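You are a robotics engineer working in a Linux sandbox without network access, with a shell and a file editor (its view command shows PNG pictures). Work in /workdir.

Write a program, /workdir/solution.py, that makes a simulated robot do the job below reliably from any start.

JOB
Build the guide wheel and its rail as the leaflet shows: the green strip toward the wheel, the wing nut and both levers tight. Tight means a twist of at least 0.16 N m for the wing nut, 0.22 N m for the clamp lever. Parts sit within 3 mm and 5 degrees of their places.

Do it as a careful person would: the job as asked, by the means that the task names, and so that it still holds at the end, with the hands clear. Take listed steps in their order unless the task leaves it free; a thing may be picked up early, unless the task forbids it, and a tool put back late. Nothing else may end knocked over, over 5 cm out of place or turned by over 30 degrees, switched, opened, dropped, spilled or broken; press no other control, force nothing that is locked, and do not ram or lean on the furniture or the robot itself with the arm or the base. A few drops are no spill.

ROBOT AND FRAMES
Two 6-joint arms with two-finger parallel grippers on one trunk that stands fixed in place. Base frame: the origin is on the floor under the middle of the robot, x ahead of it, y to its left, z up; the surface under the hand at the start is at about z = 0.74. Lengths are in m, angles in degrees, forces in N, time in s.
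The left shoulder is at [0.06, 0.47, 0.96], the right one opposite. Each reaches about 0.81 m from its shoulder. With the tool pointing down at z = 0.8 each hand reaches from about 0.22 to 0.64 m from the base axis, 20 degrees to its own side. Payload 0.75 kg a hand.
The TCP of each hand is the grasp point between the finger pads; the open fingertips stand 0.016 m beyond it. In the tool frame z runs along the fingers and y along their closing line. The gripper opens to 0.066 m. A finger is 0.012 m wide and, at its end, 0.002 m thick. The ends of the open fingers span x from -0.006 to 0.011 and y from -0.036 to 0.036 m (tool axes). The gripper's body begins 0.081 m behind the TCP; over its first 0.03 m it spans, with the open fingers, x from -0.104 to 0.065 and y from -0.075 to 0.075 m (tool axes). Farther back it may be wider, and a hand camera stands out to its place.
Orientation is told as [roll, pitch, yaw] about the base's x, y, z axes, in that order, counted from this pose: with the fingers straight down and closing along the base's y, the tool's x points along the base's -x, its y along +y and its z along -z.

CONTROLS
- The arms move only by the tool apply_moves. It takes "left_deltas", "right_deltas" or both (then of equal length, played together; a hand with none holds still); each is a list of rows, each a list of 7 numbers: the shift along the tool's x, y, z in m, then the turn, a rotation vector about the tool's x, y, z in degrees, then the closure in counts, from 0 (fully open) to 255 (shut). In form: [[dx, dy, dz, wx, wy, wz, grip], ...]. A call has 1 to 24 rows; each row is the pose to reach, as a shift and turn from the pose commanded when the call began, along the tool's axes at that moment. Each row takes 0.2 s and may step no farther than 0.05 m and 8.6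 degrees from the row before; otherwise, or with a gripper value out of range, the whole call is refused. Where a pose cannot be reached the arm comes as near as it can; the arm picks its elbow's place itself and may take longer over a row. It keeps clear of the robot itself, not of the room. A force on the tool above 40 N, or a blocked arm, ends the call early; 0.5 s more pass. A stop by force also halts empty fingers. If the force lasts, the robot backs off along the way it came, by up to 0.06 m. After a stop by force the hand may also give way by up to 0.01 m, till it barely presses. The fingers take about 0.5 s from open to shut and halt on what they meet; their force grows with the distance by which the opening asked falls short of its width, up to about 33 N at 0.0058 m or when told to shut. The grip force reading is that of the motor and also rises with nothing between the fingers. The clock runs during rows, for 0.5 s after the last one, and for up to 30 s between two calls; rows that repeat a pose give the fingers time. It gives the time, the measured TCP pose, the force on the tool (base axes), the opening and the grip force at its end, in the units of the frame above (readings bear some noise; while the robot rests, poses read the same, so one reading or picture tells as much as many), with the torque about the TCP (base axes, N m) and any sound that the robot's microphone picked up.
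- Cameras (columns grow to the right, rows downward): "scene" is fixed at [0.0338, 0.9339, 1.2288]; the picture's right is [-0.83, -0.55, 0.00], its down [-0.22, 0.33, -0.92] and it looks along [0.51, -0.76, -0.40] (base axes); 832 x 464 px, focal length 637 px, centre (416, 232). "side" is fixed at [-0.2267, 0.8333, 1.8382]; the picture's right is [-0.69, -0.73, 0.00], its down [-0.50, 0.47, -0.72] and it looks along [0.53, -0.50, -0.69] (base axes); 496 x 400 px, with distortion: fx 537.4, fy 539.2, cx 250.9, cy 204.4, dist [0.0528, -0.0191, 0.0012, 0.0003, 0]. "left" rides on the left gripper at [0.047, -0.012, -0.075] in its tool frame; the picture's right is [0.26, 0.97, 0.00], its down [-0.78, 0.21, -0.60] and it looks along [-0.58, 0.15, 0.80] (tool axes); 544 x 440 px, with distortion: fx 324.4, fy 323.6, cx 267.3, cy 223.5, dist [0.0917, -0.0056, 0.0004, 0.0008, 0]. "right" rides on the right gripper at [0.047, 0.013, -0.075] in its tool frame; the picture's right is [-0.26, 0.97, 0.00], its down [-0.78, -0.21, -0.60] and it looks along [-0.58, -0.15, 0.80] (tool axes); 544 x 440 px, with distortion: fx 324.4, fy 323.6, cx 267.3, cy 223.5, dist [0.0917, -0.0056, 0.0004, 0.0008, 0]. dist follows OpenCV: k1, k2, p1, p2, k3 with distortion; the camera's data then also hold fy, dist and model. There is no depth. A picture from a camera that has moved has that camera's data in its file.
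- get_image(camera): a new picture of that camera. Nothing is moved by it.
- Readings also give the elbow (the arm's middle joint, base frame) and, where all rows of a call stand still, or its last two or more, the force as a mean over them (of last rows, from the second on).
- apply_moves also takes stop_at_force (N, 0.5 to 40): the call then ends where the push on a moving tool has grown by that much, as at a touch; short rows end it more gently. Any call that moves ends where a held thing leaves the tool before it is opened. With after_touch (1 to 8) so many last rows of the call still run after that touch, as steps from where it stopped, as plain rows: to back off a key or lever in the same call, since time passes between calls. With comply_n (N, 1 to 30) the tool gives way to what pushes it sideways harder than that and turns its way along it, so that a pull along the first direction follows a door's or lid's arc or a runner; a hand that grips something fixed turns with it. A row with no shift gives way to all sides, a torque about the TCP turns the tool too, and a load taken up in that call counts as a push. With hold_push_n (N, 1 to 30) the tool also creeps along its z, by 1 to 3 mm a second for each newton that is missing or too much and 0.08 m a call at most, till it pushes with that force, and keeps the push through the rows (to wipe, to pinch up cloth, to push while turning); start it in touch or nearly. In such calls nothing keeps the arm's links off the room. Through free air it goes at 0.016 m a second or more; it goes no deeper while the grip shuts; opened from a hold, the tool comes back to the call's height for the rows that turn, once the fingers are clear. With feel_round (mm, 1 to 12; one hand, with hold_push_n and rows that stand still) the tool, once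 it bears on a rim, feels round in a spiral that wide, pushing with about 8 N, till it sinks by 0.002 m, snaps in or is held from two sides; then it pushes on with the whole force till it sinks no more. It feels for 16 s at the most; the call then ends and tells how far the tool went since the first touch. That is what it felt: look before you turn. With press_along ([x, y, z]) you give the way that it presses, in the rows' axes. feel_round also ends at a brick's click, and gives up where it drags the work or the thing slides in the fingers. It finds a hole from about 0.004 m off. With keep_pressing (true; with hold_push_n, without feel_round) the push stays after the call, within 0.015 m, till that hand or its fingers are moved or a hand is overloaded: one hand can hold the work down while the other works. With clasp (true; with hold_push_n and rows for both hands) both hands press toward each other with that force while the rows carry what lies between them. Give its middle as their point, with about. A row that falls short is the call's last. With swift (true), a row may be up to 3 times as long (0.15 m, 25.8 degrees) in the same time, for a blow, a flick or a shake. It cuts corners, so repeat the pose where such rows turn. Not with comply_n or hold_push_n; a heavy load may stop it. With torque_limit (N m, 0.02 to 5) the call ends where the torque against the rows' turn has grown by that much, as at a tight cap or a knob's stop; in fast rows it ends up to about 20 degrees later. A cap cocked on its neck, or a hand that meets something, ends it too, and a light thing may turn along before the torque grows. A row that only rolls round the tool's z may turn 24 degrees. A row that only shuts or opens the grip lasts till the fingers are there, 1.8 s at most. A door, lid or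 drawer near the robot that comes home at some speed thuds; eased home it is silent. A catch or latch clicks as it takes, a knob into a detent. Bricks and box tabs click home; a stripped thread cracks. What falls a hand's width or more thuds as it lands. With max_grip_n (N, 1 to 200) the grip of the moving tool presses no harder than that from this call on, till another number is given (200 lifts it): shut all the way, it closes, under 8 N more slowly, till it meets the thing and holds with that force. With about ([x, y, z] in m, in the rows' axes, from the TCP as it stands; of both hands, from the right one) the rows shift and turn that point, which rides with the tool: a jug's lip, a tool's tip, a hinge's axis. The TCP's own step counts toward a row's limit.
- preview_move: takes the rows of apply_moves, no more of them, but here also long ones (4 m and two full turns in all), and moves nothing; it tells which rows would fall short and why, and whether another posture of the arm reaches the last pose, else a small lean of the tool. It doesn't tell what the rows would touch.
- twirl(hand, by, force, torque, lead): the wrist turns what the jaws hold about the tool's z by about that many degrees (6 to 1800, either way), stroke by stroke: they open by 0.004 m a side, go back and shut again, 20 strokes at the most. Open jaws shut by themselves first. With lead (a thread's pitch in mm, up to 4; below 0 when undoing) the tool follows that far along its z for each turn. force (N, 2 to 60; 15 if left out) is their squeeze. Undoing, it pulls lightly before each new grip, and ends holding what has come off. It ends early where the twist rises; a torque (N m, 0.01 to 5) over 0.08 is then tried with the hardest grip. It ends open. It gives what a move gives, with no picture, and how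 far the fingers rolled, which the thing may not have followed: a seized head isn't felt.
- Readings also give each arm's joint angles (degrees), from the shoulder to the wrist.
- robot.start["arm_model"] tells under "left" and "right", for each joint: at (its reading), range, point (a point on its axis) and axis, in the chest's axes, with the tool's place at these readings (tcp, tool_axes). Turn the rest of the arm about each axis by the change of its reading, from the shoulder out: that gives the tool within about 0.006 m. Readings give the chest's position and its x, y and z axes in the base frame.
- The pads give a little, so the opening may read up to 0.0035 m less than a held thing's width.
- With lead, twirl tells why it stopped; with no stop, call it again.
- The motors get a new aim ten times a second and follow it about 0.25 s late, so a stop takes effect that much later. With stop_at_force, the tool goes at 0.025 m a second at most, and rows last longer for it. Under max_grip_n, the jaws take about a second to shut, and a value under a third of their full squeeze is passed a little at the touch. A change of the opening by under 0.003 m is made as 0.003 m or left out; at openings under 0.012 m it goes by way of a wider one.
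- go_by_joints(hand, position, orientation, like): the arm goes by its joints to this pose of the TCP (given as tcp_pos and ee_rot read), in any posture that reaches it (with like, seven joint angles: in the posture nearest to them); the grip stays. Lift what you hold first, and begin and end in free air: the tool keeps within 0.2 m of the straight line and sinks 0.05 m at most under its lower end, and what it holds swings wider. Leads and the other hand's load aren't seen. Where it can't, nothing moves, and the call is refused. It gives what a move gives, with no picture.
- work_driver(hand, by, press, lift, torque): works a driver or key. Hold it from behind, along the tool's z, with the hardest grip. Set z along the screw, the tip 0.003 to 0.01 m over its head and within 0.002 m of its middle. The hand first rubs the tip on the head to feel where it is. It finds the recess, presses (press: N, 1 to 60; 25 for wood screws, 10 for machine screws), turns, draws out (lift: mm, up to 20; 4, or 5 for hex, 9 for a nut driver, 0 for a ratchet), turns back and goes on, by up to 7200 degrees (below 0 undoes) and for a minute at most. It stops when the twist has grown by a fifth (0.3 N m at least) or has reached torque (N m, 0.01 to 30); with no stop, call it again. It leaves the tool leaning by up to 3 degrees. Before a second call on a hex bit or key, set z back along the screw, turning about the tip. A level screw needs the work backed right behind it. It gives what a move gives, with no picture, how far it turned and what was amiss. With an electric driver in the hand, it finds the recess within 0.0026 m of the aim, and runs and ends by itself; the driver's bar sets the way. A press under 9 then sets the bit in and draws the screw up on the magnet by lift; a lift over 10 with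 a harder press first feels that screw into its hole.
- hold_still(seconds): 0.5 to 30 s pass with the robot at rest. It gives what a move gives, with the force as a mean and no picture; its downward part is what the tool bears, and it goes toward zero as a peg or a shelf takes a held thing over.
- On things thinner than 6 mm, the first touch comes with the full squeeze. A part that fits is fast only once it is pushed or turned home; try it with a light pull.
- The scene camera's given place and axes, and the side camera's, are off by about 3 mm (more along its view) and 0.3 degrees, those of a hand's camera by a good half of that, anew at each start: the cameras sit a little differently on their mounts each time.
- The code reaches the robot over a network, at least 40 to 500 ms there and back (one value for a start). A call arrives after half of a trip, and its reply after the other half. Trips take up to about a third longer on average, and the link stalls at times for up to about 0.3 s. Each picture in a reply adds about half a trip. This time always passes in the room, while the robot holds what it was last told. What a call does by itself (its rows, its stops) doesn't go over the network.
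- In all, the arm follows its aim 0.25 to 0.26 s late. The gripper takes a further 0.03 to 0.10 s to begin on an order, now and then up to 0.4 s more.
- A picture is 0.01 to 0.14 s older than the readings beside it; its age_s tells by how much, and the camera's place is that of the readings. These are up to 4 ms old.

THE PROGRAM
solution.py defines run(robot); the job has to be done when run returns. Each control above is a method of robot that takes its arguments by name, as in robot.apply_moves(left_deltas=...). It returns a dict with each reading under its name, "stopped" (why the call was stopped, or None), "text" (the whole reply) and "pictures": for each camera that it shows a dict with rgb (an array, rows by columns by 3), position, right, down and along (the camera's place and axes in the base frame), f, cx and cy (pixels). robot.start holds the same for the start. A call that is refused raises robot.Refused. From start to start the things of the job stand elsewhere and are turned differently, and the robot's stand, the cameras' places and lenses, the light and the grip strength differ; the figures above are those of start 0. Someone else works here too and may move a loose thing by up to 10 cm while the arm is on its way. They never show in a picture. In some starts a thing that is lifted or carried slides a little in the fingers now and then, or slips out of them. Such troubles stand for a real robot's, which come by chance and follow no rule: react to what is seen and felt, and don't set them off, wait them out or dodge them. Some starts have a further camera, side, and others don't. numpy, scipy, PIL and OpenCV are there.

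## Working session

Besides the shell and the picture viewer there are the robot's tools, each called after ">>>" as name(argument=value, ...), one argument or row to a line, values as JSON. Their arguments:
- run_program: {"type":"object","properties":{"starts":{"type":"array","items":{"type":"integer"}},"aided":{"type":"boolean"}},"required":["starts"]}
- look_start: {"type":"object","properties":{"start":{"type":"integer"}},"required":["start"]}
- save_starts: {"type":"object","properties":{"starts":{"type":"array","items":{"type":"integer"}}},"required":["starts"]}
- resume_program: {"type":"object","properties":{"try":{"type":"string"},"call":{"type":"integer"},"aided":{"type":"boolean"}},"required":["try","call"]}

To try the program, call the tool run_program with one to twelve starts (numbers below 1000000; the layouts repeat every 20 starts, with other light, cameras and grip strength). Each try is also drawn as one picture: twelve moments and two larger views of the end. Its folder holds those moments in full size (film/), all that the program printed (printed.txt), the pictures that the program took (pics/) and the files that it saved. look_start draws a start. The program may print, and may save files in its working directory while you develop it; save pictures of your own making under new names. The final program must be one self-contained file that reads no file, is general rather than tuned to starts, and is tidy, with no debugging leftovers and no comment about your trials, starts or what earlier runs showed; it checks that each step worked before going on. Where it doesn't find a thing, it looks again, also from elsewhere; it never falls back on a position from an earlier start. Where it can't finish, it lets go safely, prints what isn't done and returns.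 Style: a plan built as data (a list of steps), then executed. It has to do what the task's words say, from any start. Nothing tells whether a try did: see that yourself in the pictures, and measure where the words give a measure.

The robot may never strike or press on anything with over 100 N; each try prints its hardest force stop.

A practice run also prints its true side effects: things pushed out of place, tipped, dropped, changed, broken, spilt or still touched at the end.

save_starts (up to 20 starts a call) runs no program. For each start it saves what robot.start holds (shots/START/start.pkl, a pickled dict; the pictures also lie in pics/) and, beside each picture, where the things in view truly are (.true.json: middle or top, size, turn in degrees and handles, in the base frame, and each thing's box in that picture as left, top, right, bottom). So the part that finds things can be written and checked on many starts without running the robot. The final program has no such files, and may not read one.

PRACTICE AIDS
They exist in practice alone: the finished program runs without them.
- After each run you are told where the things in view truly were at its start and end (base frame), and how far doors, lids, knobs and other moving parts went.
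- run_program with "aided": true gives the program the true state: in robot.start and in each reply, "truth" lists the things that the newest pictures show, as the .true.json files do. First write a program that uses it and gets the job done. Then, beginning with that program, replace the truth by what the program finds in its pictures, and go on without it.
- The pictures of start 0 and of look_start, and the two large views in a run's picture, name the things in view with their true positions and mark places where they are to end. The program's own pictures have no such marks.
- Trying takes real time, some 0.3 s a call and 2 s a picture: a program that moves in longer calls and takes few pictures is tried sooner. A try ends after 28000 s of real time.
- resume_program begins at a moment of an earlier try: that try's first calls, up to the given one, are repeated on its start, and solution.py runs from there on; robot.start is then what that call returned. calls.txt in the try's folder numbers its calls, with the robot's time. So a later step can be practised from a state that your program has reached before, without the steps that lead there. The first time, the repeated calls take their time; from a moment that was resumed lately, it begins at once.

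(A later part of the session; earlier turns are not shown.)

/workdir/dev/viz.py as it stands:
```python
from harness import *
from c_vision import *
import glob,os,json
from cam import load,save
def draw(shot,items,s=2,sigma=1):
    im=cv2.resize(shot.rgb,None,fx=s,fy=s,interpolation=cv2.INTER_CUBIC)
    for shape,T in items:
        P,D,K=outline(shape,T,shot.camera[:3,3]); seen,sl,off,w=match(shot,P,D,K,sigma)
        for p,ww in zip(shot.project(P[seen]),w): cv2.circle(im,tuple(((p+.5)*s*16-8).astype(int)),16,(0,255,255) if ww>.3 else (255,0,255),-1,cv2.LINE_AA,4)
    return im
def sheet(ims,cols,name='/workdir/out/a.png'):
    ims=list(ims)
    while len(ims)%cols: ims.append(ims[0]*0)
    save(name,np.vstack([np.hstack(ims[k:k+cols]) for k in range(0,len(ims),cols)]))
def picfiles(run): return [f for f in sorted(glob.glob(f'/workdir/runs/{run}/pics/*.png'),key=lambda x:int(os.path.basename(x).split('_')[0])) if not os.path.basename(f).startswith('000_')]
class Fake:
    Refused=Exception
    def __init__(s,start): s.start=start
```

```bash
cd /workdir && cat src/l_screws.py src/m_job.py; cat dev/xr.py
```

```text
from k_rail import *  # DEV


# ---------------------------------------------------------------- the wing nut and the levers

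PITCH = 1.25 * MM
FORK_OPENING = 33 * MM
FORK_START, FORK_END = -105 * DEG, 160 * DEG
NUT_RUBS, NUT_TIGHT = 0.2, 0.8
HANDLE_HEIGHT = 38.5 * MM
CRANK_STEP = 20 * DEG
LEVER_RUBS, LEVER_TIGHT = 0.28, 0.65
Crank = namedtuple("Crank", "radius lean depth")
CRANKS = [(((46 - radius) / 10) ** 2 + (lean / 30) ** 2 + (10 - depth) / 3, Crank(radius * MM, lean * DEG, depth * MM))
          for radius in range(31, 50, 3) for lean in range(15, 61, 3) for depth in range(10, -6, -3)]


def fingertip(crank):
    """The point between the shut fingers that is kept level with a lever's handle."""
    return np.array([3.5 * MM, 0, 15.9 * MM - crank.depth])


class ScrewFitter(RailFitter):
    """Starts the nut and the levers on their threads, runs them down and tightens them."""

    def start_thread(self, place):
        """Sets a part on its post, turns it a little, and lets go once a light pull does not lift it."""
        if self.room.at(place):
            return
        arm = self.fetch(place)
        thing, holes = arm.thing, {arm: MIDDLE}
        seated, tip = self.offer(arm, place)
        turned = seated @ pose(R=rz(-SWING))
        for _ in range(3):
            self.enter(holes, seated, tip)
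            arm.play(between(raised(seated, tip - PRESS), raised(turned, tip - PRESS), 0, 8) @ inv(arm.held))
            height = self.heights(holes, seated)[arm]
            with contextlib.suppress(Halt):
                self.rig.send({arm: arm.line(raised(turned, height + 8 * MM) @ inv(arm.held), count=4)})
            if self.heights(holes, seated)[arm] < height + 3 * MM:
                self.release(arm)
                self.check_post(arm, thing, place, [height])
                thing.place = place
                return
            self.bring(holes, raised(turned, tip + HOVER), 4)
            arm.play(between(raised(turned, tip + HOVER), raised(seated, tip + HOVER), 0, 8) @ inv(arm.held))
        raise Trouble(f"the {thing.kind} does not take its thread")

    def check_screw(self, arm, thing):
        """Sees how far a part on its thread is turned, and returns its height over its seat."""
        height = thing.pose[2, 3] - self.room.over(thing.place.post, thing.place.seat)[2]
        return self.check_post(arm, thing, thing.place, [height])

    def turn_nut(self, place):
        """Turns the wing nut by half turns, with the half open fingers as a fork on its wings."""
        nut = self.room.at(place)
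        arm = self.nearest_arm(nut.pose[:3, 3])
        azimuth = bearing(arm, nut.pose[:3, 3])

        def fork(lean):
            return backed(pose(nut.pose[:3, 3] + UP * 6 * MM, leaning(azimuth, lean)), 16 * MM)

        lean = min(np.arange(10, 36, 2) * DEG, key=lambda lean: follow(arm, [fork(lean)]) + (lean / (10 * DEG)) ** 2)
        self.call_up(arm, backed(fork(lean), 30 * MM))
        self.check_screw(arm, nut)
        arm.creep(backed(fork(lean), 8 * MM), PAD)
        for _ in range(24):
            arm.settle(fork(lean), PAD, 2 * MM)
            left = self.check_screw(arm, nut)
            rest = arm.aim[5]
            arm.roll(FORK_START + (azimuth - yaw_of(nut.pose) - FORK_START) % np.pi)
            arm.jaws(FORK_OPENING)
            twist = 0
            with contextlib.suppress(Halt):
                while arm.aim[5] - rest < FORK_END - DEG and twist < NUT_TIGHT:
                    step = 3 * DEG if twist > NUT_RUBS else np.pi if left > 2.5 * MM else 15 * DEG
                    arm.roll(min(step, rest + FORK_END - arm.aim[5]))
                    twist = -arm.torque @ arm.tool[:3, 2]
                arm.roll(-15 * DEG)
            arm.jaws(JAW)
            arm.roll(rest - arm.aim[5])
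            if twist >= NUT_TIGHT:
                break
        arm.slide(backed(fork(lean), 30 * MM))
        if twist < NUT_TIGHT or self.check_screw(arm, nut) > HOME:
            raise Trouble("the wing nut does not get tight on its seat")

    def crank_pose(self, arm, lever, crank, angle):
        point = lever.pose[:3, 3] + rz(angle) @ [crank.radius, 0, HANDLE_HEIGHT]
        return pose(point, leaning(bearing(arm, lever.pose[:3, 3]), crank.lean)) @ pose(-fingertip(crank))

    def best_crank(self, arm, lever, angle):
        """How the shut fingers best stand beside a lever, at an angle round it."""
        planner = Planner(self.room, self.arms, lever)
        solids = Solids([*planner.others, (lever.shape[:2], raised(lever.pose, 2 * MM))])
        tools = [self.crank_pose(arm, lever, crank, angle) for _, crank in CRANKS]
        costs = follow(arm, [tools]) + [cost for cost, _ in CRANKS]
        i = cheapest(zip(costs, range(len(tools))), lambda i: planner.crowding(arm, [tools[i]], 0, solids) / 2)[1]
        if i is None:
            raise Trouble("the fingers cannot get round a lever")
        return CRANKS[i][1]

    def crank_round(self, arm, lever, left):
        """Pushes a lever's handle clockwise with the shut fingers, for a turn or two; tells whether it got tight."""
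        angle = yaw_of(lever.pose) + 2.5 * CRANK_STEP
        cranks = [self.best_crank(arm, lever, angle - i * CRANK_STEP) for i in range(18)]

        def after(gone):
            index, part = divmod(gone / CRANK_STEP + 1e-6, 1)
            crank = Crank(*np.array([cranks[int(index + i) % 18] for i in (0, 1)]).T @ [1 - part, part])
            return crank, raised(self.crank_pose(arm, lever, crank, angle - gone), -PITCH * gone / (2 * np.pi))

        gone, twist = 0, 0
        crank, goal = after(gone)
        self.travel(arm, raised(goal, 30 * MM))
        arm.jaws(0)
        for above in (20 * MM, 8 * MM, 0):
            arm.creep(raised(goal, above), fingertip(crank))
        while gone < 2.1 * 2 * np.pi and twist < LEVER_TIGHT:
            gone += CRANK_STEP / (4 if twist > LEVER_RUBS else 2 if left - PITCH * gone / (2 * np.pi) < PITCH else 1)
            crank, goal = after(gone)
            try:
                (self.rig.send if twist > LEVER_RUBS else self.rig.play)({arm: arm.line(goal, 8 * MM)})
            except Halt:
                twist = LEVER_TIGHT
            outward = (put(arm.tool, fingertip(crank)) - lever.pose[:3, 3]) * [1, 1, 0]
            if twist < LEVER_TIGHT:
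                twist = arm.push(fingertip(crank), np.cross(unit(outward), UP)) * np.linalg.norm(outward)
            if twist > LEVER_RUBS:
                arm.trim = arm.trim - 0.5 * unit(outward) * max(np.linalg.norm(outward) - crank.radius - 2 * MM, 0)
            self.note(arm, lever, crank, angle - gone, outward, twist)  # DEV
        trailing = wrap(np.arctan2(outward[1], outward[0]) - (angle - gone))
        arm.slide(after(gone - trailing - CRANK_STEP / 2)[1], 8 * MM)
        arm.slide(raised(arm.tool_at(arm.aim), 30 * MM), 10 * MM)
        arm.jaws(JAW)
        return twist >= LEVER_TIGHT

    def turn_lever(self, place):
        """Cranks a lever till it is on its seat and a further hard push no longer turns it."""
        lever, arm, pushes = self.room.at(place), self.arms[place.post], 0
        for _ in range(10):
            self.face(arm, lever.pose[:3, 3] + UP * 25 * MM, 0.17, 15, lowest=0)
            before = yaw_of(lever.pose)
            left = self.check_screw(arm, lever)
            if left < HOME and pushes > 1 and abs(wrap(yaw_of(lever.pose) - before)) < 12 * DEG:
                return
            pushes = pushes + 1 if self.crank_round(arm, lever, left) else 0
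        raise Trouble("a lever does not get tight on its seat")
from l_screws import *  # DEV


# ---------------------------------------------------------------- the job

ATTEMPTS = 6


class Fitter(ScrewFitter):
    """Does the steps of the job, and gets things back in order when one goes wrong."""

    def put_down(self, arm):
        """Lays a held part on a free spot, or else where it was taken; lets go of one that its thread holds."""
        try:
            self.lift(arm)
        except Halt:
            return self.release(arm)
        planner, arm.grasp = Planner(self.room, self.arms, arm.thing), arm.grasp._replace(hold=inv(arm.held))
        ways = [(approach(T @ arm.grasp.hold), T) for T in planner.spots(*RESTS[arm.thing.kind])]
        way = cheapest([(follow(arm, way[0], arm.load), way) for way in ways],
                       lambda way: planner.crowding(arm, way[0], arm.grasp.loose, planner.solids))[1]
        self.lay(arm, way[1] if way else arm.thing.pose)

    def free_hands(self):
        """Gets the empty hands away from the work, and puts down what is held."""
        for arm in self.arms.values():
            if arm.grasp and not arm.holding:
                self.release(arm)
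            elif arm.closure and not arm.grasp:
                arm.slide(backed(arm.tool, 30 * MM), 10 * MM)
                arm.jaws(JAW)
        holders = [arm for arm in self.arms.values() if arm.holding]
        if holders and holders[0].grasp.family == "end":
            self.take_rail_back(holders)
        elif holders:
            self.put_down(holders[0])

    def find_on_post(self, thing, place):
        """Looks for a part that was let go of at its place; it counts as fitted if it is seen on its seat."""
        if thing.kind == "rail":
            for arm in self.arms.values():
                self.park(arm)
                self.face(arm, self.room.over(arm.side, RAIL.seat), 0.2, 20, lowest=0)
                self.check_rail(thing, [arm])
        else:
            arm = self.nearest_arm(self.room.over(place.post, 0))
            tip = POSTS[place.post][2] - place.seat
            self.face(arm, self.room.over(place.post, place.seat + 20 * MM), 0.22, 20, lowest=0)
            off = self.check_post(arm, thing, place, [tip - 5 * MM] if thing.kind in THREADED else np.arange(0, tip, 5 * MM))
            if off > HOME and thing.kind not in THREADED:
                return self.room.gain(thing)
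        self.room.gain(thing)
        thing.place = place

    def recover(self):
        """Frees the hands, and finds out where the part in work has got to."""
        self.free_hands()
        thing = self.in_work
        if thing and not thing.place:
            self.room.lose(thing)
            if self.bound_for:
                with contextlib.suppress(Trouble):
                    return self.find_on_post(thing, self.bound_for)
            self.relocate(thing)
        elif self.room.missing and self.room.things:
            self.survey()

    def attempt(self, step):
        """Tries a step till it has worked, and tells whether it has."""
        for tried in range(ATTEMPTS):
            try:
                if tried:
                    self.recover()
                step.action(self, *step.places)
                return True
            except (Trouble, ValueError, cv2.error) as trouble:
                print(f"{step.title}: {trouble}")
                self.note_trouble(step, trouble)  # DEV
        return False

    def stand_clear(self):
        self.free_hands()
        for arm in self.arms.values():
            self.park(arm)


Step = namedtuple("Step", "title action places", defaults=[()])
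PLAN = [
    Step("calibrate the arms on the base plate", Fitter.calibrate),
    Step("find the parts", Fitter.survey),
    Step("put the bush on the axle", Fitter.thread, WHEEL[:1]),
    Step("make way for the wheel", Fitter.clear_way, [*WHEEL[1:], NUT]),
    *[Step(f"put the {place.kind} on the axle", Fitter.thread, [place]) for place in WHEEL[1:]],
    Step("start the wing nut on the axle", Fitter.start_thread, [NUT]),
    Step("tighten the wing nut", Fitter.turn_nut, [NUT]),
    Step("make way for the rail", Fitter.clear_way, [*SLEEVES, RAIL]),
    *[Step(f"put a sleeve on the {place.post} stud", Fitter.thread, [place]) for place in SLEEVES],
    Step("put the rail on the studs", Fitter.fit_rail, [RAIL]),
    *[Step(f"{verb} the {place.post} lever", action, [place])
      for place in LEVERS for verb, action in (("start", Fitter.start_thread), ("tighten", Fitter.turn_lever))],
    Step("take the hands away", Fitter.stand_clear),
]


def run(robot):
    fitter = Fitter(robot)
    for number, step in enumerate(PLAN):
        if not fitter.attempt(step):
            fitter.attempt(PLAN[-1])
            print("Not done:", "; ".join(step.title for step in PLAN[number:-1]))
            return
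    print("The guide wheel and its rail are built.")
"dev wrapper round the real classes"
from harness import *
import importlib,glob,os,json
TOP=sorted(os.path.basename(f)[:-3] for f in glob.glob('/workdir/src/?_*.py'))[-1]
M=importlib.import_module(TOP); globals().update({k:v for k,v in vars(M).items() if not k.startswith('__')})
from viz import draw,sheet,save
from xp import Counting,truth,layout,viewpoint,VIEWS
from xq import tguess
PICS=[]; LOG=[]; JOINTS=[0]
def log(*a): LOG.append(' '.join(map(str,a)))
def rep(arm,tag,goal=None):
    r=arm.rig.robot.last; h=arm.side; T=arm.tool; goal=arm.tool_at(arm.aim) if goal is None else goal
    log('%-10s'%tag,h[0],'n%d t%.0f'%(arm.rig.robot.n,r['clock']),'tcp',(T[:3,3]*1e3).round(1),'err',(twist_to(goal,T)[3:]*1e3).round(1),(twist_to(goal,T)[:3]/DEG).round(1),'F',r[h+'_force'],'T',r[h+'_torque'],'w',r[h+'_grip_width'],'STOP '+r['stopped'][:90] if r['stopped'] else '',*sounds(r))
_call=Rig.call
def call(self,control,**k):
    who=sys._getframe(1); names=[]
    while who and len(names)<12: names.append(who.f_code.co_name); who=who.f_back
    tag=next((n for n in names if n not in('play','slide','send','creep','go','bring','order','call','move','leg','climb','glide')),'')
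    r=_call(self,control,**k)
    if control=='go_by_joints':
        a=self.arms[k['hand']]; log('go',tag,a.side[0],'n%d'%self.robot.n,(a.q/DEG).round(),np.round(k['position'],3),'|F| %.0f'%np.linalg.norm(a.force),'STOP '+r['stopped'][:90] if r['stopped'] else '',*sounds(r))
    elif control=='apply_moves' and 'feel_round' not in k:
        for a in self.arms.values():
            if a.side+'_deltas' in k:
                rep(a,tag)
                if a.thing: LOG[-1]+=' part %s'%((a.tool@a.held)[:3,3]*1e3-[0,0,740]).round(1)
    elif control!='get_image' and sounds(r): log('SOUND',control,*sounds(r))
    return r
Rig.call=call
def sounds(r): return ['SOUND '+l[:100] for l in r['text'].split('\n') if 'sound' in l or 'heard' in l]
def note_fit(self,who,shot,thing,guess,fit,fits=()):
    tw=twist_to(guess,fit.pose); im=draw(shot,[(thing.shape,fit.pose)],1)
    cv2.putText(im,'%d %s %s %.2f/%d'%(len(PICS),who,thing.kind,fit.score,fit.count),(4,16),0,.6,(255,255,0),2); PICS.append(im)
    log('   see',len(PICS)-1,'s%d'%(len(SHOTS)-1),who,thing.kind,'%.2f/%d'%(fit.score,fit.count),(tw[:3]/DEG).round(1),(tw[3:]*1e3).round(1),'sd',(np.sqrt(np.diag(fit.covariance))[3:]*1e3).round(2),'at',(fit.pose[:3,3]*1e3).round(1),'yaw %.0f'%(yaw_of(fit.pose)/DEG),
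        *(['#%d of'%fits.index(fit),np.round([f.support for f in fits]).astype(int)] if len(fits)>1 and fit is not fits[0] else []))
Cell.note_fit=note_fit
_fit=Surveyor.fit
def fit_(self,shot,thing,guess,*a,**k):
    f=_fit(self,shot,thing,guess,*a,**k); who=sys._getframe(1).f_code.co_name
    if who.startswith('check_') and who not in('check_hold','check_post'): note_fit(self,who[6:],shot,thing,guess,f)
    return f
Surveyor.fit=fit_
Cell.note_find=lambda self,thing,m,s,T: log('   find',thing.kind,'%.2f*%.2f'%(m,s),(T[:3,3]*1e3).round(),'yaw %.0f tilt %.0f'%(yaw_of(T)/DEG,tilt_of(T)/DEG))
def note_glance(self,shots,strange):
    log('   glance s%d'%(len(SHOTS)-1),len(shots),'%.2f'%cv2.blur(strange,(5,5)).max())
Cell.note_glance=note_glance
Cell.note_plan=lambda self,p,c,m: log('PLAN',p.kind,p.post,'%.1f'%c,m and (m.arm.side,m.grasp.family,round(m.grasp.width*1e3),m.goal is not None and (m.goal[:3,3]*1e3).round()))
def note_trouble(self,step,t):
    import traceback
    log('TROUBLE n%d'%self.rig.robot.n,step.title,t,'<',*['%s:%d'%(f.name,f.lineno) for f in traceback.extract_tb(t.__traceback__)[::-1][:5]])
Cell.note_trouble=note_trouble
def dump(cols=5):
    open('log.txt','w').write('\n'.join(LOG)+'\n')
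    pickle.dump(PICS,open('pics.pkl','wb'))
def checkpoint(cell,name):
    rig=cell.rig; r=rig.robot; rig.call('hold_still',seconds=.5); rig.robot=None
    pickle.dump((r.n,cell),open(name+'.pkl','wb')); rig.robot=r; log('checkpoint',name,r.n)
def restore(robot,path,cls=None):
    n,cell=pickle.load(open('/workdir/runs/'+path+'.pkl','rb')); cell.rig.robot=Counting(robot,n)
    cell.__class__=Fitter; cell.__dict__.setdefault('bound_for',None)
    for t in cell.room.things+cell.room.missing: t.shape=SHAPES[t.kind]; t.skin=Thing(t.kind).skin
    return cell
def cheat(cell):
    for k,ts in truth(layout()).items():
        for t in ts:
            if k in SHAPES: cell.room.things.append(Thing(k,tguess(cell.calibration,t)))
SHOTS=[]
_look=Cell.look
def look(self,arm):
    sh=_look(self,arm); who=[sys._getframe(i).f_code.co_name for i in (1,2,3,4)]
    SHOTS.append(dict(n=self.rig.robot.n,who=who,side=arm.side,q=arm.q.copy(),opening=arm.opening,camera=sh.camera,tool=arm.tool,lens=(sh.focal,sh.centre,sh.lens),png=cv2.imencode('.png',sh.rgb)[1],
        thing=arm.thing and arm.thing.kind,work=self.in_work and self.in_work.kind,leaflet=self.room.leaflet,held=None if arm.held is None else arm.held.copy(),plate=self.room.plate.copy(),things=[(t.kind,t.pose.copy(),bool(t.place)) for t in self.room.things]))
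    return sh
Cell.look=look
def unshot(d):
    f,c,l=d['lens']; sh=Shot(dict(rgb=cv2.imdecode(d['png'],1),f=f[0],fy=f[1],cx=c[0],cy=c[1],dist=l),d['camera']); sh.hide_fingers(d['tool'],d['opening']); sh.d=d; return sh
def shots_of(run): return pickle.load(open('/workdir/runs/'+run+'/shots.pkl','rb'))
_dump=dump
def dump():
    open('log.txt','w').write('\n'.join(LOG)+'\n'); pickle.dump([cv2.imencode('.jpg',p)[1] for p in PICS],open('pics.pkl','wb')); pickle.dump(SHOTS,open('shots.pkl','wb'))

_feel=Arm.feel_round
def feel(self):
    b=self.tool@self.held; _call=self.rig.call; out=[]
    def call(c,**k):
        r=_call(c,**k)
        if 'feel_round' in k: out.append((r['stopped'],((self.tool@self.held)[:3,3]-b[:3,3])*1e3))
        return r
    self.rig.call=call
    try: _feel(self)
    finally: del self.rig.call
    log('FEEL',self.side,out[0][1].round(1),(out[0][0] or '')[30:90],'then',((self.tool@self.held)[:3,3]-b[:3,3])*1e3)
Arm.feel_round=feel

def note(self,arm,lever,crank,angle,outward,twist):
    LOG.pop(); az=bearing(arm,lever.pose[:3,3]); tip=put(arm.tool,fingertip(crank))
    log('crank n%d aim %4.0f at %4.0f r %.0f/%.0f lean %.0f d %.0f z %.1f twist %.2f'%(arm.rig.robot.n,wrap(angle-az)/DEG,wrap(np.arctan2(outward[1],outward[0])-az)/DEG,np.linalg.norm(outward)*1e3,crank.radius*1e3,crank.lean/DEG,crank.depth*1e3,(tip[2]-lever.pose[2,3]-HANDLE_HEIGHT)*1e3,twist),arm.force)
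Fitter.note=note
_cp=Calibration.check_plate
def cp(self,arm,shot,others=()):
    f=_cp(self,arm,shot,others); log('   plate',arm.side,'%.2f/%d'%(f.score,f.count),(self.plate[:3,3]*1e3).round(1),'%.2f'%(yaw_of(self.plate)/DEG)); return f
Calibration.check_plate=cp

class Enough(Exception): pass
def job(robot,resume=None,last=99,troubles=99,lenient=False):
    "whole plan with a checkpoint after each step; resume='RUN/sNN' goes on after that step"
    import traceback
    count=[0]
    def nt(self,step,t):
        note_trouble(self,step,t); count[0]+=1
        if count[0]>=troubles: raise Enough()
    Cell.note_trouble=nt
    if lenient:
        def soft(name,val):
            f=getattr(Fitter,name)
            def g(self,*a):
                try: return f(self,*a)
                except Trouble as t: log('LENIENT',t); return val(*a)
            setattr(Fitter,name,g)
        soft('check_post',lambda arm,thing,place,heights: heights[0]); soft('check_rail',lambda *a: None)
    try:
        cell=restore(robot,resume) if resume else Fitter(Counting(robot)); t0=time.time()
        for i,step in enumerate(PLAN):
            if resume and i<=int(resume[-2:]) or i>last: continue
            log('STEP',i,step.title,'cpu %.0f'%time.process_time())
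            if not cell.attempt(step): cell.attempt(PLAN[-1]); print('NOT DONE from',i,step.title); break
            checkpoint(cell,'s%02d'%i)
        else: print('done')
    except Enough: print('enough at step',i)
    except Exception: print(traceback.format_exc()[-900:]); log(traceback.format_exc())
    finally: dump()
def load(path):
    n,cell=pickle.load(open('/workdir/runs/'+path+'.pkl','rb')); cell.__class__=Fitter
    for t in cell.room.things+cell.room.missing: t.__dict__={**t.__dict__,**{k:v for k,v in Thing(t.kind).__dict__.items() if k not in('pose','place')}}
    return cell
def restore(robot,path):
    cell=load(path); cell.rig.robot=Counting(robot,pickle.load(open('/workdir/runs/'+path+'.pkl','rb'))[0]); return cell
```

```bash
cd /workdir/dev && (timeout 550 python3 pt.py 18 19 3 5 > /tmp/pt1.txt 2>&1 & timeout 550 python3 pt.py 8 13 0 1 > /tmp/pt2.txt 2>&1; wait); cat /tmp/pt1.txt /tmp/pt2.txt
```

```text
18 bus 0.4 r29 ^175/-26 | r41 ^139/-56 lev>(-4,-42) | dis 0.5 l29 ^240/-51 | tyr -0.8 l35 ^175/-25 | hub 0.0 l25 ^175/-47 | bea 0.3 l29 ^200/-43 | spa 0.3 l19 ^175/-55 | nut 0.5 l19 ^175/-59 | r12 ^48/17 lev>(-11,-36) | sle 0.0 l25 ^170/-42 | sle 0.2 r29 ^153/-44 | r10 ^170/-32 rai>(-14,0) roll 0 | lev 6.3 r12 ^48/1 lev>(-11,-12) lev 3.4 l35 ^193/-47 crank r43 d10 | lev 2.7 r35 ^128/-30 crank r43 d10 | 50s
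19 bus 0.6 r29 ^175/-27 | r19 ^80/-13 spa>(5,-48) | dis 3.2 l45 ^175/-47 | tyr -0.9 l40 ^175/-52 | hub 1.2 l40 ^175/-61 | bea 0.5 r19 ^175/-46 | spa 0.3 r19 ^175/-45 | nut 2.7 l40 ^175/-63 | | sle 4.3 r19 ^55/5 sle>(-11,-4) sle 1.6 l40 ^170/-54 | sle 0.2 r19 ^128/-55 | r10 ^80/-33 rai>(-14,0) roll 10 | lev 10.9 r6 JOINTS lev>(-14,8) lev 7.8 l40 ^128/-27 crank r43 d7 | lev 21.0 r50 ^48/-44 lev>(-11,-24) lev 2.9 r35 ^128/-33 crank r46 d10 | 58s
3 bus 0.6 r29 ^175/-15 | r10 ^170/-4 rai>(5,-48) | dis 1.6 l40 ^200/-42 | tyr -0.7 l40 ^200/-43 | hub 0.2 r29 ^200/-47 | bea 0.2 r25 ^175/-20 | spa 1.1 l35 ^175/-44 | nut 1.0 l29 ^175/-59 | | sle 0.3 l25 ^128/-60 | sle 0.5 r25 ^128/-22 | r10 ^170/-10 rai>(-14,0) roll 0 | lev 6.0 r6 ^188/-49 lev>(-14,8) lev 2.9 l35 ^128/-20 crank r43 d10 | lev 3.4 r35 JOINTS crank r46 d10 | 43s
5 bus 0.5 r29 ^175/-26 | | dis 0.5 l29 ^240/-51 | tyr -0.8 l35 ^175/-27 | hub 0.0 l25 ^200/-53 | bea 0.3 r19 ^175/-46 | spa 0.4 l19 ^175/-55 | nut 0.3 l19 ^175/-59 | | sle 2.9 r19 ^55/3 sle>(-11,-4) sle 0.1 l25 ^170/-42 | sle 3.9 r45 ^153/-45 | r10 ^170/-24 rai>(-14,0) roll 0 | lev 7.0 r12 ^98/-41 lev>(-14,8) lev 3.1 l35 ^128/-5 crank r43 d10 | lev 3.5 r35 ^128/-52 crank r43 d10 | 47s
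8 bus 0.6 r29 ^175/-16 | | dis 7.7 l54 ^175/-53 | tyr 3.2 l50 ^175/-60 | hub 2.8 l19 ^30/3 hub>(-11,20) hub 0.0 r25 ^200/-48 | bea 0.6 r25 ^175/-22 | spa 0.3 r25 ^200/-25 | nut 3.2 l14 ^30/-7 nut>(-14,16) nut 0.2 r19 ^200/-33 | r19 ^98/-51 lev>(-4,-48) | sle 8.6 r25 ^170/-54 sle>(-14,20) sle 6.1 l50 ^128/-52 | sle 0.4 r25 ^128/-31 | r10 ^80/-17 rai>(-14,0) roll 19 | lev 6.7 r12 ^138/-53 lev>(-14,8) lev 3.9 l40 ^128/-58 crank r40 d-5 | lev 3.0 r35 ^128/-29 crank r43 d10 | 67s
13 bus 0.7 r29 ^175/-15 | | dis 0.4 l25 ^175/-30 | tyr -0.5 l35 ^175/-26 | hub 0.1 l25 ^175/-30 | bea 0.4 r19 ^175/-29 | spa 0.8 l19 ^175/-35 | nut 3.1 l40 ^170/-49 | r12 ^98/8 lev>(5,-42) | sle 2.9 r19 ^55/11 sle>(-11,-4) sle 0.1 l25 ^170/-26 | sle 0.5 r25 ^128/-16 | r10 ^55/-6 rai>(-14,0) roll 0 | lev 5.7 r6 ^138/-57 lev>(-14,8) lev 2.6 l35 ^128/-5 crank r46 d10 | lev 5.9 r12 ^48/-48 lev>(-4,-24) lev 2.5 r35 ^128/-36 crank r46 d10 | 67s
0 bus 0.6 r35 ^175/-57 | | dis 0.5 l29 ^175/-36 | tyr -0.9 l35 ^175/-30 | hub 0.1 l25 ^175/-46 | bea 1.0 r35 ^175/-58 | spa 0.7 l19 ^175/-55 | nut 0.5 l19 ^175/-56 | | sle 5.5 r19 ^55/-37 sle>(-14,-20) sle 2.7 l40 ^243/-54 | sle 1.2 r40 ^128/-43 | r10 ^30/-46 rai>(-14,0) roll 8 | lev 6.4 r12 ^48/-22 lev>(-14,-8) lev 3.3 l35 ^193/-29 crank r46 d10 | lev 6.3 r35 ^153/-45 crank r43 d10 | 48s
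1 bus 0.5 r29 ^175/-43 | | dis 1.5 l35 ^175/-45 | tyr 3.6 l45 ^175/-55 | hub 0.5 l29 ^175/-60 | bea 0.5 r25 ^175/-59 | spa 0.5 l29 ^175/-53 | nut 1.2 l29 ^175/-57 | | sle 3.0 r25 ^120/-33 sle>(-11,4) sle 0.3 l29 ^120/-51 | sle 0.3 r29 ^153/-50 | r10 ^170/-37 rai>(-14,0) roll 3 | lev 7.8 r35 JOINTS lev>(-14,4) lev 3.5 l35 ^103/-15 crank r43 d10 | lev 10.9 r39 JOINTS lev>(-11,-20) lev 3.3 r35 ^128/-40 crank r43 d10 | 47s
```

>>> run_program(
  starts=[203,205,208,213,218,200,201,202,207,210,211,214],
)

```text
start 203: the program ran to its end; ended at 2121 s after 1506 calls; force stops 2, the hardest at 40 N; side effects: none; picture: runs/051_start203/film.png
truly, at the start (base frame, m): bronze bush middle [0.424, -0.431, 0.747], turned -119.0 degrees; wheel disc middle [0.386, 0.396, 0.765], turned -142.0 degrees; wheel tyre middle [0.515, 0.199, 0.758], turned -84.0 degrees; wheel hub middle [0.37, 0.136, 0.759], turned 86.0 degrees; ball bearing middle [0.609, -0.485, 0.748], turned -104.0 degrees; black spacer middle [0.723, 0.282, 0.746], turned -68.0 degrees; guide rail middle [0.397, -0.136, 0.748], turned -92.0 degrees; post sleeve middle [0.34, 0.009, 0.761], turned 96.0 degrees; post sleeve middle [0.335, -0.314, 0.761], turned -66.0 degrees; wing nut middle [0.594, 0.45, 0.752], turned 103.0 degrees; clamp lever middle [0.52, -0.259, 0.752], turned -166.0 degrees; clamp lever middle [0.51, -0.392, 0.752], turned -60.0 degrees
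truly, at the end (base frame, m): bronze bush middle [0.48, -0.06, 0.771], turned -167.0 degrees; wheel disc middle [0.48, -0.06, 0.803], turned 70.0 degrees; wheel tyre middle [0.48, -0.061, 0.799], turned 178.0 degrees; wheel hub middle [0.48, -0.06, 0.816], turned 66.0 degrees; ball bearing middle [0.48, -0.06, 0.836], turned -65.0 degrees; black spacer middle [0.48, -0.06, 0.85], turned -95.0 degrees; guide rail middle [0.581, -0.06, 0.8], turned -90.0 degrees; post sleeve middle [0.585, 0.055, 0.771], turned 95.0 degrees; post sleeve middle [0.585, -0.175, 0.771], turned -165.0 degrees; wing nut middle [0.48, -0.06, 0.869], turned 107.0 degrees; clamp lever middle [0.608, 0.054, 0.829], turned -1.0 degrees; clamp lever middle [0.565, -0.163, 0.829], turned 149.0 degrees
done

start 205: the program ran to its end; ended at 2566 s after 1691 calls; force stops 8, the hardest at 40 N; side effects: none; picture: runs/051_start205/film.png
truly, at the start (base frame, m): bronze bush middle [0.519, -0.39, 0.747], turned -105.0 degrees; wheel disc middle [0.414, 0.239, 0.765], turned -85.0 degrees; wheel tyre middle [0.642, 0.237, 0.758], turned -97.0 degrees; wheel hub middle [0.671, 0.408, 0.759], turned -42.0 degrees; ball bearing middle [0.504, -0.472, 0.748], turned 16.0 degrees; black spacer middle [0.559, 0.399, 0.746], turned -85.0 degrees; guide rail middle [0.5, -0.218, 0.748], turned -169.0 degrees; post sleeve middle [0.699, -0.131, 0.761], turned -153.0 degrees; post sleeve middle [0.441, -0.304, 0.761], turned 91.0 degrees; wing nut middle [0.52, 0.522, 0.752], turned 171.0 degrees; clamp lever middle [0.726, -0.434, 0.752], turned -112.0 degrees; clamp lever middle [0.396, -0.47, 0.752], turned -66.0 degrees
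truly, at the end (base frame, m): bronze bush middle [0.48, -0.01, 0.771], turned -145.0 degrees; wheel disc middle [0.48, -0.01, 0.803], turned 173.0 degrees; wheel tyre middle [0.48, -0.01, 0.799], turned -137.0 degrees; wheel hub middle [0.48, -0.011, 0.816], turned -92.0 degrees; ball bearing middle [0.48, -0.01, 0.836], turned 27.0 degrees; black spacer middle [0.48, -0.01, 0.85], turned -100.0 degrees; guide rail middle [0.581, -0.01, 0.8], turned -90.0 degrees; post sleeve middle [0.585, -0.125, 0.771], turned -97.0 degrees; post sleeve middle [0.585, 0.105, 0.771], turned 121.0 degrees; wing nut middle [0.48, -0.01, 0.869], turned 156.0 degrees; clamp lever middle [0.566, -0.112, 0.829], turned 147.0 degrees; clamp lever middle [0.608, 0.104, 0.829], turned -3.0 degrees
done

start 208: the program ran to its end; ended at 2524 s after 2080 calls; force stops 5, the hardest at 40 N; side effects: none; picture: runs/051_start208/film.png
truly, at the start (base frame, m): bronze bush middle [0.371, -0.316, 0.747], turned 131.0 degrees; wheel disc middle [0.514, 0.172, 0.765], turned -91.0 degrees; wheel tyre middle [0.701, 0.26, 0.758], turned 41.0 degrees; wheel hub middle [0.532, 0.4, 0.759], turned -24.0 degrees; ball bearing middle [0.367, -0.404, 0.748], turned 31.0 degrees; black spacer middle [0.41, 0.005, 0.746], turned -166.0 degrees; guide rail middle [0.565, -0.344, 0.748], turned -6.0 degrees; post sleeve middle [0.406, -0.542, 0.761], turned -64.0 degrees; post sleeve middle [0.621, -0.437, 0.761], turned -30.0 degrees; wing nut middle [0.416, 0.311, 0.752], turned 1.0 degrees; clamp lever middle [0.691, -0.261, 0.752], turned 113.0 degrees; clamp lever middle [0.598, -0.573, 0.752], turned 94.0 degrees
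truly, at the end (base frame, m): bronze bush middle [0.53, -0.11, 0.771], turned -111.0 degrees; wheel disc middle [0.53, -0.11, 0.803], turned 175.0 degrees; wheel tyre middle [0.531, -0.11, 0.799], turned 49.0 degrees; wheel hub middle [0.531, -0.11, 0.816], turned -109.0 degrees; ball bearing middle [0.53, -0.11, 0.836], turned 162.0 degrees; black spacer middle [0.53, -0.11, 0.85], turned -179.0 degrees; guide rail middle [0.631, -0.111, 0.8], turned -90.0 degrees; post sleeve middle [0.635, -0.225, 0.771], turned 59.0 degrees; post sleeve middle [0.635, 0.005, 0.771], turned -55.0 degrees; wing nut middle [0.53, -0.11, 0.869], turned -110.0 degrees; clamp lever middle [0.488, -0.411, 0.753], turned 174.0 degrees; clamp lever middle [0.657, -0.002, 0.83], turned -17.0 degrees; leaflet middle [0.884, -0.054, 0.873], turned -96.0 degrees
put a sleeve on the left stud: stopped in row 4 (left hand): the held thing left the tool; the commanded pose is now the measured one
start the left lever: the fingers do not get round the lever
start the left lever: the fingers do not get round the lever
start the left lever: the fingers do not get round the lever
start the left lever: the fingers do not get round the lever
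start the left lever: the fingers do not get round the lever
tighten the left lever: a lever does not get tight on its seat
enough at step 16

start 213: the program ran to its end; ended at 2017 s after 1607 calls; force stops 4, the hardest at 40 N; side effects: none; picture: runs/051_start213/film.png
truly, at the start (base frame, m): bronze bush middle [0.313, -0.375, 0.747], turned 117.0 degrees; wheel disc middle [0.324, 0.256, 0.765], turned 44.0 degrees; wheel tyre middle [0.526, 0.23, 0.758], turned 26.0 degrees; wheel hub middle [0.618, 0.476, 0.759], turned -140.0 degrees; ball bearing middle [0.434, -0.354, 0.748], turned 39.0 degrees; black spacer middle [0.371, 0.487, 0.746], turned 62.0 degrees; guide rail middle [0.421, -0.23, 0.748], turned -10.0 degrees; post sleeve middle [0.302, -0.479, 0.761], turned 57.0 degrees; post sleeve middle [0.518, -0.368, 0.761], turned -37.0 degrees; wing nut middle [0.732, 0.277, 0.752], turned 132.0 degrees; clamp lever middle [0.629, -0.264, 0.752], turned -77.0 degrees; clamp lever middle [0.364, -0.128, 0.752], turned -46.0 degrees
truly, at the end (base frame, m): bronze bush middle [0.43, -0.01, 0.771], turned -103.0 degrees; wheel disc middle [0.43, -0.01, 0.803], turned 115.0 degrees; wheel tyre middle [0.43, -0.01, 0.799], turned 53.0 degrees; wheel hub middle [0.431, -0.01, 0.816], turned 180.0 degrees; ball bearing middle [0.43, -0.01, 0.836], turned 125.0 degrees; black spacer middle [0.43, -0.01, 0.85], turned 85.0 degrees; guide rail middle [0.531, -0.01, 0.8], turned -90.0 degrees; post sleeve middle [0.535, -0.124, 0.771], turned -154.0 degrees; post sleeve middle [0.535, 0.105, 0.771], turned 8.0 degrees; wing nut middle [0.43, -0.01, 0.869], turned 100.0 degrees; clamp lever middle [0.514, -0.117,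 0.829], turned 159.0 degrees; clamp lever middle [0.557, 0.099, 0.829], turned -14.0 degrees
put the disc on the axle: stopped in row 4 (left hand): the held thing left the tool; the commanded pose is now the measured one
done

start 218: the program ran to its end; ended at 2190 s after 1786 calls; force stops 7, the hardest at 40 N; side effects: none; picture: runs/051_start218/film.png
truly, at the start (base frame, m): bronze bush middle [0.538, -0.263, 0.747], turned -148.0 degrees; wheel disc middle [0.44, 0.321, 0.765], turned -83.0 degrees; wheel tyre middle [0.625, 0.254, 0.758], turned -28.0 degrees; wheel hub middle [0.634, 0.414, 0.759], turned -75.0 degrees; ball bearing middle [0.343, -0.144, 0.748], turned 99.0 degrees; black spacer middle [0.579, 0.517, 0.746], turned 156.0 degrees; guide rail middle [0.606, -0.341, 0.748], turned 177.0 degrees; post sleeve middle [0.352, -0.076, 0.761], turned 110.0 degrees; post sleeve middle [0.694, -0.225, 0.761], turned -9.0 degrees; wing nut middle [0.423, 0.455, 0.752], turned -74.0 degrees; clamp lever middle [0.63, -0.09, 0.757], turned 162.0 degrees; clamp lever middle [0.379, -0.265, 0.752], turned 98.0 degrees
truly, at the end (base frame, m): bronze bush middle [0.48, -0.01, 0.771], turned -86.0 degrees; wheel disc middle [0.48, -0.01, 0.803], turned 146.0 degrees; wheel tyre middle [0.48, -0.01, 0.799], turned -79.0 degrees; wheel hub middle [0.48, -0.01, 0.816], turned -124.0 degrees; ball bearing middle [0.48, -0.01, 0.836], turned 157.0 degrees; black spacer middle [0.48, -0.01, 0.85], turned 85.0 degrees; guide rail middle [0.581, -0.01, 0.8], turned -90.0 degrees; post sleeve middle [0.585, 0.105, 0.771], turned 138.0 degrees; post sleeve middle [0.585, -0.125, 0.771], turned 2.0 degrees; wing nut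 middle [0.48, -0.01, 0.869], turned -42.0 degrees; clamp lever middle [0.608, 0.104, 0.829], turned -4.0 degrees; clamp lever middle [0.569, -0.108, 0.829], turned 134.0 degrees
put the bearing on the axle: the bearing is not where it was
done

start 200: the program ran to its end; ended at 2365 s after 1805 calls; force stops 6, the hardest at 57 N; side effects: none; picture: runs/051_start200/film.png
truly, at the start (base frame, m): bronze bush middle [0.598, -0.293, 0.747], turned 45.0 degrees; wheel disc middle [0.427, 0.284, 0.765], turned -8.0 degrees; wheel tyre middle [0.697, 0.313, 0.758], turned 126.0 degrees; wheel hub middle [0.612, 0.506, 0.759], turned -145.0 degrees; ball bearing middle [0.457, -0.197, 0.748], turned 131.0 degrees; black spacer middle [0.393, 0.447, 0.746], turned 92.0 degrees; guide rail middle [0.414, -0.01, 0.748], turned -73.0 degrees; post sleeve middle [0.727, -0.25, 0.761], turned 106.0 degrees; post sleeve middle [0.608, -0.159, 0.761], turned -164.0 degrees; wing nut middle [0.474, 0.48, 0.752], turned 76.0 degrees; clamp lever middle [0.533, -0.444, 0.752], turned 165.0 degrees; clamp lever middle [0.693, -0.415, 0.752], turned -139.0 degrees
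truly, at the end (base frame, m): bronze bush middle [0.53, 0.04, 0.771], turned 95.0 degrees; wheel disc middle [0.53, 0.04, 0.803], turned 34.0 degrees; wheel tyre middle [0.531, 0.039, 0.799], turned 105.0 degrees; wheel hub middle [0.53, 0.039, 0.816], turned -166.0 degrees; ball bearing middle [0.53, 0.04, 0.836], turned -116.0 degrees; black spacer middle [0.53, 0.04, 0.85], turned 152.0 degrees; guide rail middle [0.631, 0.04, 0.8], turned -90.0 degrees; post sleeve middle [0.635, -0.075, 0.771], turned 114.0 degrees; post sleeve middle [0.635, 0.155, 0.771], turned -164.0 degrees; wing nut middle [0.53, 0.04, 0.869], turned -12.0 degrees; clamp lever middle [0.642, 0.177, 0.829], turned 72.0 degrees; clamp lever middle [0.64, -0.053, 0.829], turned 77.0 degrees
tighten the wing nut: stopped in row 3 (left hand): the force on the tool passed its limit at 56 N (the readings are from after the stop); the commanded pose is now the measured one
tighten the wing nut: stopped in row 3 (left hand): the force on the tool passed its limit at 57 N (the readings are from after the stop); the commanded pose is now the measured one
put the rail on the studs: stopped in row 4 (right hand): the held thing left the tool; the commanded pose is now the measured one
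start the right lever: the lever has slid too far in the fingers
done

start 201: the program ran to its end; ended at 2675 s after 1936 calls; force stops 8, the hardest at 45 N; side effects: none; picture: runs/051_start201/film.png
truly, at the start (base frame, m): bronze bush middle [0.505, -0.484, 0.747], turned 120.0 degrees; wheel disc middle [0.492, 0.289, 0.765], turned -103.0 degrees; wheel tyre middle [0.765, 0.254, 0.758], turned 116.0 degrees; wheel hub middle [0.553, 0.521, 0.759], turned 110.0 degrees; ball bearing middle [0.412, -0.514, 0.748], turned 119.0 degrees; black spacer middle [0.64, 0.201, 0.746], turned -174.0 degrees; guide rail middle [0.408, -0.152, 0.748], turned 104.0 degrees; post sleeve middle [0.543, -0.222, 0.761], turned 30.0 degrees; post sleeve middle [0.663, -0.497, 0.761], turned -7.0 degrees; wing nut middle [0.36, 0.237, 0.752], turned 108.0 degrees; clamp lever middle [0.723, -0.207, 0.752], turned 92.0 degrees; clamp lever middle [0.681, -0.385, 0.752], turned -28.0 degrees
truly, at the end (base frame, m): bronze bush middle [0.53, -0.01, 0.771], turned -121.0 degrees; wheel disc middle [0.53, -0.01, 0.803], turned 134.0 degrees; wheel tyre middle [0.531, -0.011, 0.799], turned 66.0 degrees; wheel hub middle [0.53, -0.01, 0.816], turned -20.0 degrees; ball bearing middle [0.53, -0.01, 0.836], turned -92.0 degrees; black spacer middle [0.53, -0.01, 0.85], turned 160.0 degrees; guide rail middle [0.631, -0.01, 0.8], turned -90.0 degrees; post sleeve middle [0.635, 0.105, 0.771], turned 16.0 degrees; post sleeve middle [0.635, -0.125, 0.771], turned 24.0 degrees; wing nut middle [0.53, -0.01, 0.869], turned -10.0 degrees; clamp lever middle [0.628, -0.103, 0.829], turned 108.0 degrees; clamp lever middle [0.65, 0.122, 0.829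], turned 50.0 degrees
put the tyre on the axle: the tyre has slipped out
put the rail on the studs: stopped in row 5 (left hand): the held thing left the tool; the commanded pose is now the measured one
start the left lever: go_by_joints was refused: it found no way there; nothing moved
done

start 202: the program ran to its end; ended at 2620 s after 1930 calls; force stops 2, the hardest at 40 N; side effects: none; picture: runs/051_start202/film.png
truly, at the start (base frame, m): bronze bush middle [0.58, -0.267, 0.747], turned -70.0 degrees; wheel disc middle [0.392, 0.325, 0.765], turned -13.0 degrees; wheel tyre middle [0.329, 0.074, 0.758], turned 161.0 degrees; wheel hub middle [0.584, 0.49, 0.759], turned 122.0 degrees; ball bearing middle [0.268, -0.089, 0.748], turned 169.0 degrees; black spacer middle [0.52, 0.265, 0.746], turned -101.0 degrees; guide rail middle [0.433, -0.172, 0.748], turned -3.0 degrees; post sleeve middle [0.318, -0.279, 0.761], turned -62.0 degrees; post sleeve middle [0.353, -0.369, 0.761], turned -85.0 degrees; wing nut middle [0.376, 0.538, 0.752], turned -132.0 degrees; clamp lever middle [0.462, -0.275, 0.752], turned 175.0 degrees; clamp lever middle [0.687, -0.319, 0.752], turned -35.0 degrees; leaflet middle [0.741, 0.019, 0.873], turned -82.0 degrees
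truly, at the end (base frame, m): bronze bush middle [0.43, 0.04, 0.771], turned -67.0 degrees; wheel disc middle [0.43, 0.04, 0.803], turned 20.0 degrees; wheel tyre middle [0.43, 0.04, 0.799], turned -73.0 degrees; wheel hub middle [0.43, 0.04, 0.816], turned 73.0 degrees; ball bearing middle [0.43, 0.04, 0.836], turned -110.0 degrees; black spacer middle [0.43, 0.04, 0.85], turned -101.0 degrees; guide rail middle [0.531, 0.041, 0.8], turned -90.0 degrees; post sleeve middle [0.535, 0.156, 0.771], turned -95.0 degrees; post sleeve middle [0.535, -0.074, 0.771], turned -166.0 degrees; wing nut middle [0.43, 0.04, 0.869], turned -60.0 degrees; clamp lever middle [0.558, 0.152, 0.829], turned -7.0 degrees; clamp lever middle [0.515, -0.063, 0.829], turned 148.0 degrees
put the rail on the studs: the rail does not lie on its sleeves
start the right lever: the lever has slid too far in the fingers
start the right lever: the lever has slid too far in the fingers
start the right lever: the lever has slid too far in the fingers
start the right lever: the lever has slid too far in the fingers
start the right lever: the lever has slid too far in the fingers
done

start 207: the program ran to its end; ended at 1768 s after 1449 calls; force stops 4, the hardest at 40 N; side effects: none; picture: runs/051_start207/film.png
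truly, at the start (base frame, m): bronze bush middle [0.381, -0.218, 0.747], turned 5.0 degrees; wheel disc middle [0.315, 0.326, 0.765], turned -169.0 degrees; wheel tyre middle [0.606, 0.286, 0.758], turned 139.0 degrees; wheel hub middle [0.659, 0.468, 0.759], turned -6.0 degrees; ball bearing middle [0.498, -0.258, 0.748], turned 42.0 degrees; black spacer middle [0.343, 0.153, 0.746], turned -105.0 degrees; guide rail middle [0.482, -0.163, 0.748], turned 2.0 degrees; post sleeve middle [0.601, 0.119, 0.761], turned 140.0 degrees; post sleeve middle [0.292, -0.126, 0.761], turned 33.0 degrees; wing nut middle [0.549, 0.484, 0.752], turned -52.0 degrees; clamp lever middle [0.422, -0.451, 0.752], turned 96.0 degrees; clamp lever middle [0.578, -0.471, 0.752], turned 128.0 degrees
truly, at the end (base frame, m): bronze bush middle [0.43, 0.04, 0.771], turned 123.0 degrees; wheel disc middle [0.43, 0.04, 0.803], turned -97.0 degrees; wheel tyre middle [0.431, 0.04, 0.799], turned 119.0 degrees; wheel hub middle [0.43, 0.04, 0.816], turned -56.0 degrees; ball bearing middle [0.43, 0.04, 0.836], turned 84.0 degrees; black spacer middle [0.43, 0.04, 0.85], turned -63.0 degrees; guide rail middle [0.531, 0.041, 0.8], turned -90.0 degrees; post sleeve middle [0.535, 0.156, 0.771], turned 118.0 degrees; post sleeve middle [0.535, -0.075, 0.771], turned -19.0 degrees; wing nut middle [0.43, 0.04, 0.869], turned -50.0 degrees; clamp lever middle [0.516, -0.062, 0.829], turned 145.0 degrees; clamp lever middle [0.557, 0.149, 0.829], turned -16.0 degrees
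done

start 210: the program ran to its end; ended at 2591 s after 1830 calls; force stops 5, the hardest at 40 N; side effects: none; picture: runs/051_start210/film.png
truly, at the start (base frame, m): bronze bush middle [0.488, -0.375, 0.747], turned -129.0 degrees; wheel disc middle [0.471, 0.297, 0.765], turned 114.0 degrees; wheel tyre middle [0.391, 0.063, 0.758], turned -62.0 degrees; wheel hub middle [0.639, 0.384, 0.759], turned 4.0 degrees; ball bearing middle [0.351, -0.398, 0.748], turned 122.0 degrees; black spacer middle [0.633, 0.208, 0.746], turned -86.0 degrees; guide rail middle [0.508, -0.203, 0.748], turned 9.0 degrees; post sleeve middle [0.429, -0.419, 0.761], turned -7.0 degrees; post sleeve middle [0.763, -0.338, 0.761], turned -140.0 degrees; wing nut middle [0.319, 0.365, 0.752], turned 144.0 degrees; clamp lever middle [0.481, -0.545, 0.752], turned -66.0 degrees; clamp lever middle [0.599, -0.436, 0.752], turned 174.0 degrees
truly, at the end (base frame, m): bronze bush middle [0.48, -0.01, 0.771], turned 158.0 degrees; wheel disc middle [0.48, -0.01, 0.803], turned 163.0 degrees; wheel tyre middle [0.48, -0.01, 0.799], turned -102.0 degrees; wheel hub middle [0.48, -0.01, 0.816], turned -36.0 degrees; ball bearing middle [0.48, -0.01, 0.836], turned 65.0 degrees; black spacer middle [0.48, -0.01, 0.85], turned -122.0 degrees; guide rail middle [0.58, -0.01, 0.8], turned -90.0 degrees; post sleeve middle [0.585, 0.105, 0.771], turned -7.0 degrees; post sleeve middle [0.585, -0.125, 0.771], turned -60.0 degrees; wing nut middle [0.48, -0.01, 0.869], turned -10.0 degrees; clamp lever middle [0.568, -0.11, 0.829], turned 138.0 degrees; clamp lever middle [0.608, 0.104, 0.829], turned -2.0 degrees
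put the rail on the studs: stopped in row 4 (right hand): the held thing left the tool; the commanded pose is now the measured one
start the right lever: stopped in row 4 (right hand): the held thing left the tool; the commanded pose is now the measured one
done

start 211: the program ran to its end; ended at 2550 s after 1555 calls; force stops 6, the hardest at 40 N; side effects: none; picture: runs/051_start211/film.png
truly, at the start (base frame, m): bronze bush middle [0.28, -0.088, 0.747], turned -114.0 degrees; wheel disc middle [0.392, 0.218, 0.765], turned -71.0 degrees; wheel tyre middle [0.63, 0.223, 0.758], turned -73.0 degrees; wheel hub middle [0.694, 0.371, 0.759], turned 81.0 degrees; ball bearing middle [0.46, -0.379, 0.748], turned 73.0 degrees; black spacer middle [0.51, 0.468, 0.746], turned 172.0 degrees; guide rail middle [0.358, -0.232, 0.748], turned 87.0 degrees; post sleeve middle [0.537, -0.44, 0.761], turned -55.0 degrees; post sleeve middle [0.271, -0.269, 0.761], turned 64.0 degrees; wing nut middle [0.372, 0.404, 0.752], turned 146.0 degrees; clamp lever middle [0.558, -0.304, 0.752], turned 46.0 degrees; clamp lever middle [0.595, -0.536, 0.752], turned -88.0 degrees
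truly, at the end (base frame, m): bronze bush middle [0.43, -0.06, 0.771], turned -66.0 degrees; wheel disc middle [0.43, -0.06, 0.803], turned -171.0 degrees; wheel tyre middle [0.431, -0.061, 0.799], turned -123.0 degrees; wheel hub middle [0.43, -0.061, 0.816], turned 41.0 degrees; ball bearing middle [0.43, -0.06, 0.836], turned 154.0 degrees; black spacer middle [0.43, -0.06, 0.85], turned 82.0 degrees; guide rail middle [0.531, -0.061, 0.8], turned -90.0 degrees; post sleeve middle [0.535, 0.055, 0.771], turned 75.0 degrees; post sleeve middle [0.535, -0.176, 0.771], turned -56.0 degrees; wing nut middle [0.43, -0.06, 0.869], turned -21.0 degrees; clamp lever middle [0.514, -0.166, 0.829], turned 158.0 degrees; clamp lever middle [0.541, 0.077, 0.829], turned 75.0 degrees
start the left lever: the hand has no room with the part as it is held
done

start 214: the program ran to its end; ended at 2016 s after 1585 calls; force stops 3, the hardest at 40 N; side effects: none; picture: runs/051_start214/film.png
truly, at the start (base frame, m): bronze bush middle [0.543, -0.395, 0.747], turned -44.0 degrees; wheel disc middle [0.401, 0.339, 0.765], turned -75.0 degrees; wheel tyre middle [0.619, 0.405, 0.758], turned -158.0 degrees; wheel hub middle [0.619, 0.561, 0.759], turned 16.0 degrees; ball bearing middle [0.683, -0.179, 0.748], turned -138.0 degrees; black spacer middle [0.517, 0.589, 0.746], turned 123.0 degrees; guide rail middle [0.362, -0.311, 0.748], turned -79.0 degrees; post sleeve middle [0.526, -0.257, 0.761], turned -8.0 degrees; post sleeve middle [0.513, -0.185, 0.761], turned 71.0 degrees; wing nut middle [0.457, 0.513, 0.752], turned 69.0 degrees; clamp lever middle [0.348, -0.034, 0.752], turned 101.0 degrees; clamp lever middle [0.668, -0.33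, 0.752], turned 101.0 degrees
truly, at the end (base frame, m): bronze bush middle [0.48, 0.09, 0.771], turned -115.0 degrees; wheel disc middle [0.48, 0.09, 0.803], turned -127.0 degrees; wheel tyre middle [0.481, 0.09, 0.799], turned 161.0 degrees; wheel hub middle [0.48, 0.09, 0.816], turned -31.0 degrees; ball bearing middle [0.48, 0.09, 0.836], turned -118.0 degrees; black spacer middle [0.48, 0.09, 0.85], turned 39.0 degrees; guide rail middle [0.581, 0.091, 0.8], turned -90.0 degrees; post sleeve middle [0.585, -0.025, 0.771], turned -78.0 degrees; post sleeve middle [0.584, 0.205, 0.771], turned 92.0 degrees; wing nut middle [0.48, 0.09, 0.869], turned -11.0 degrees; clamp lever middle [0.608, 0.203, 0.829], turned -4.0 degrees; clamp lever middle [0.587, -0.002, 0.829], turned 86.0 degrees
done
```

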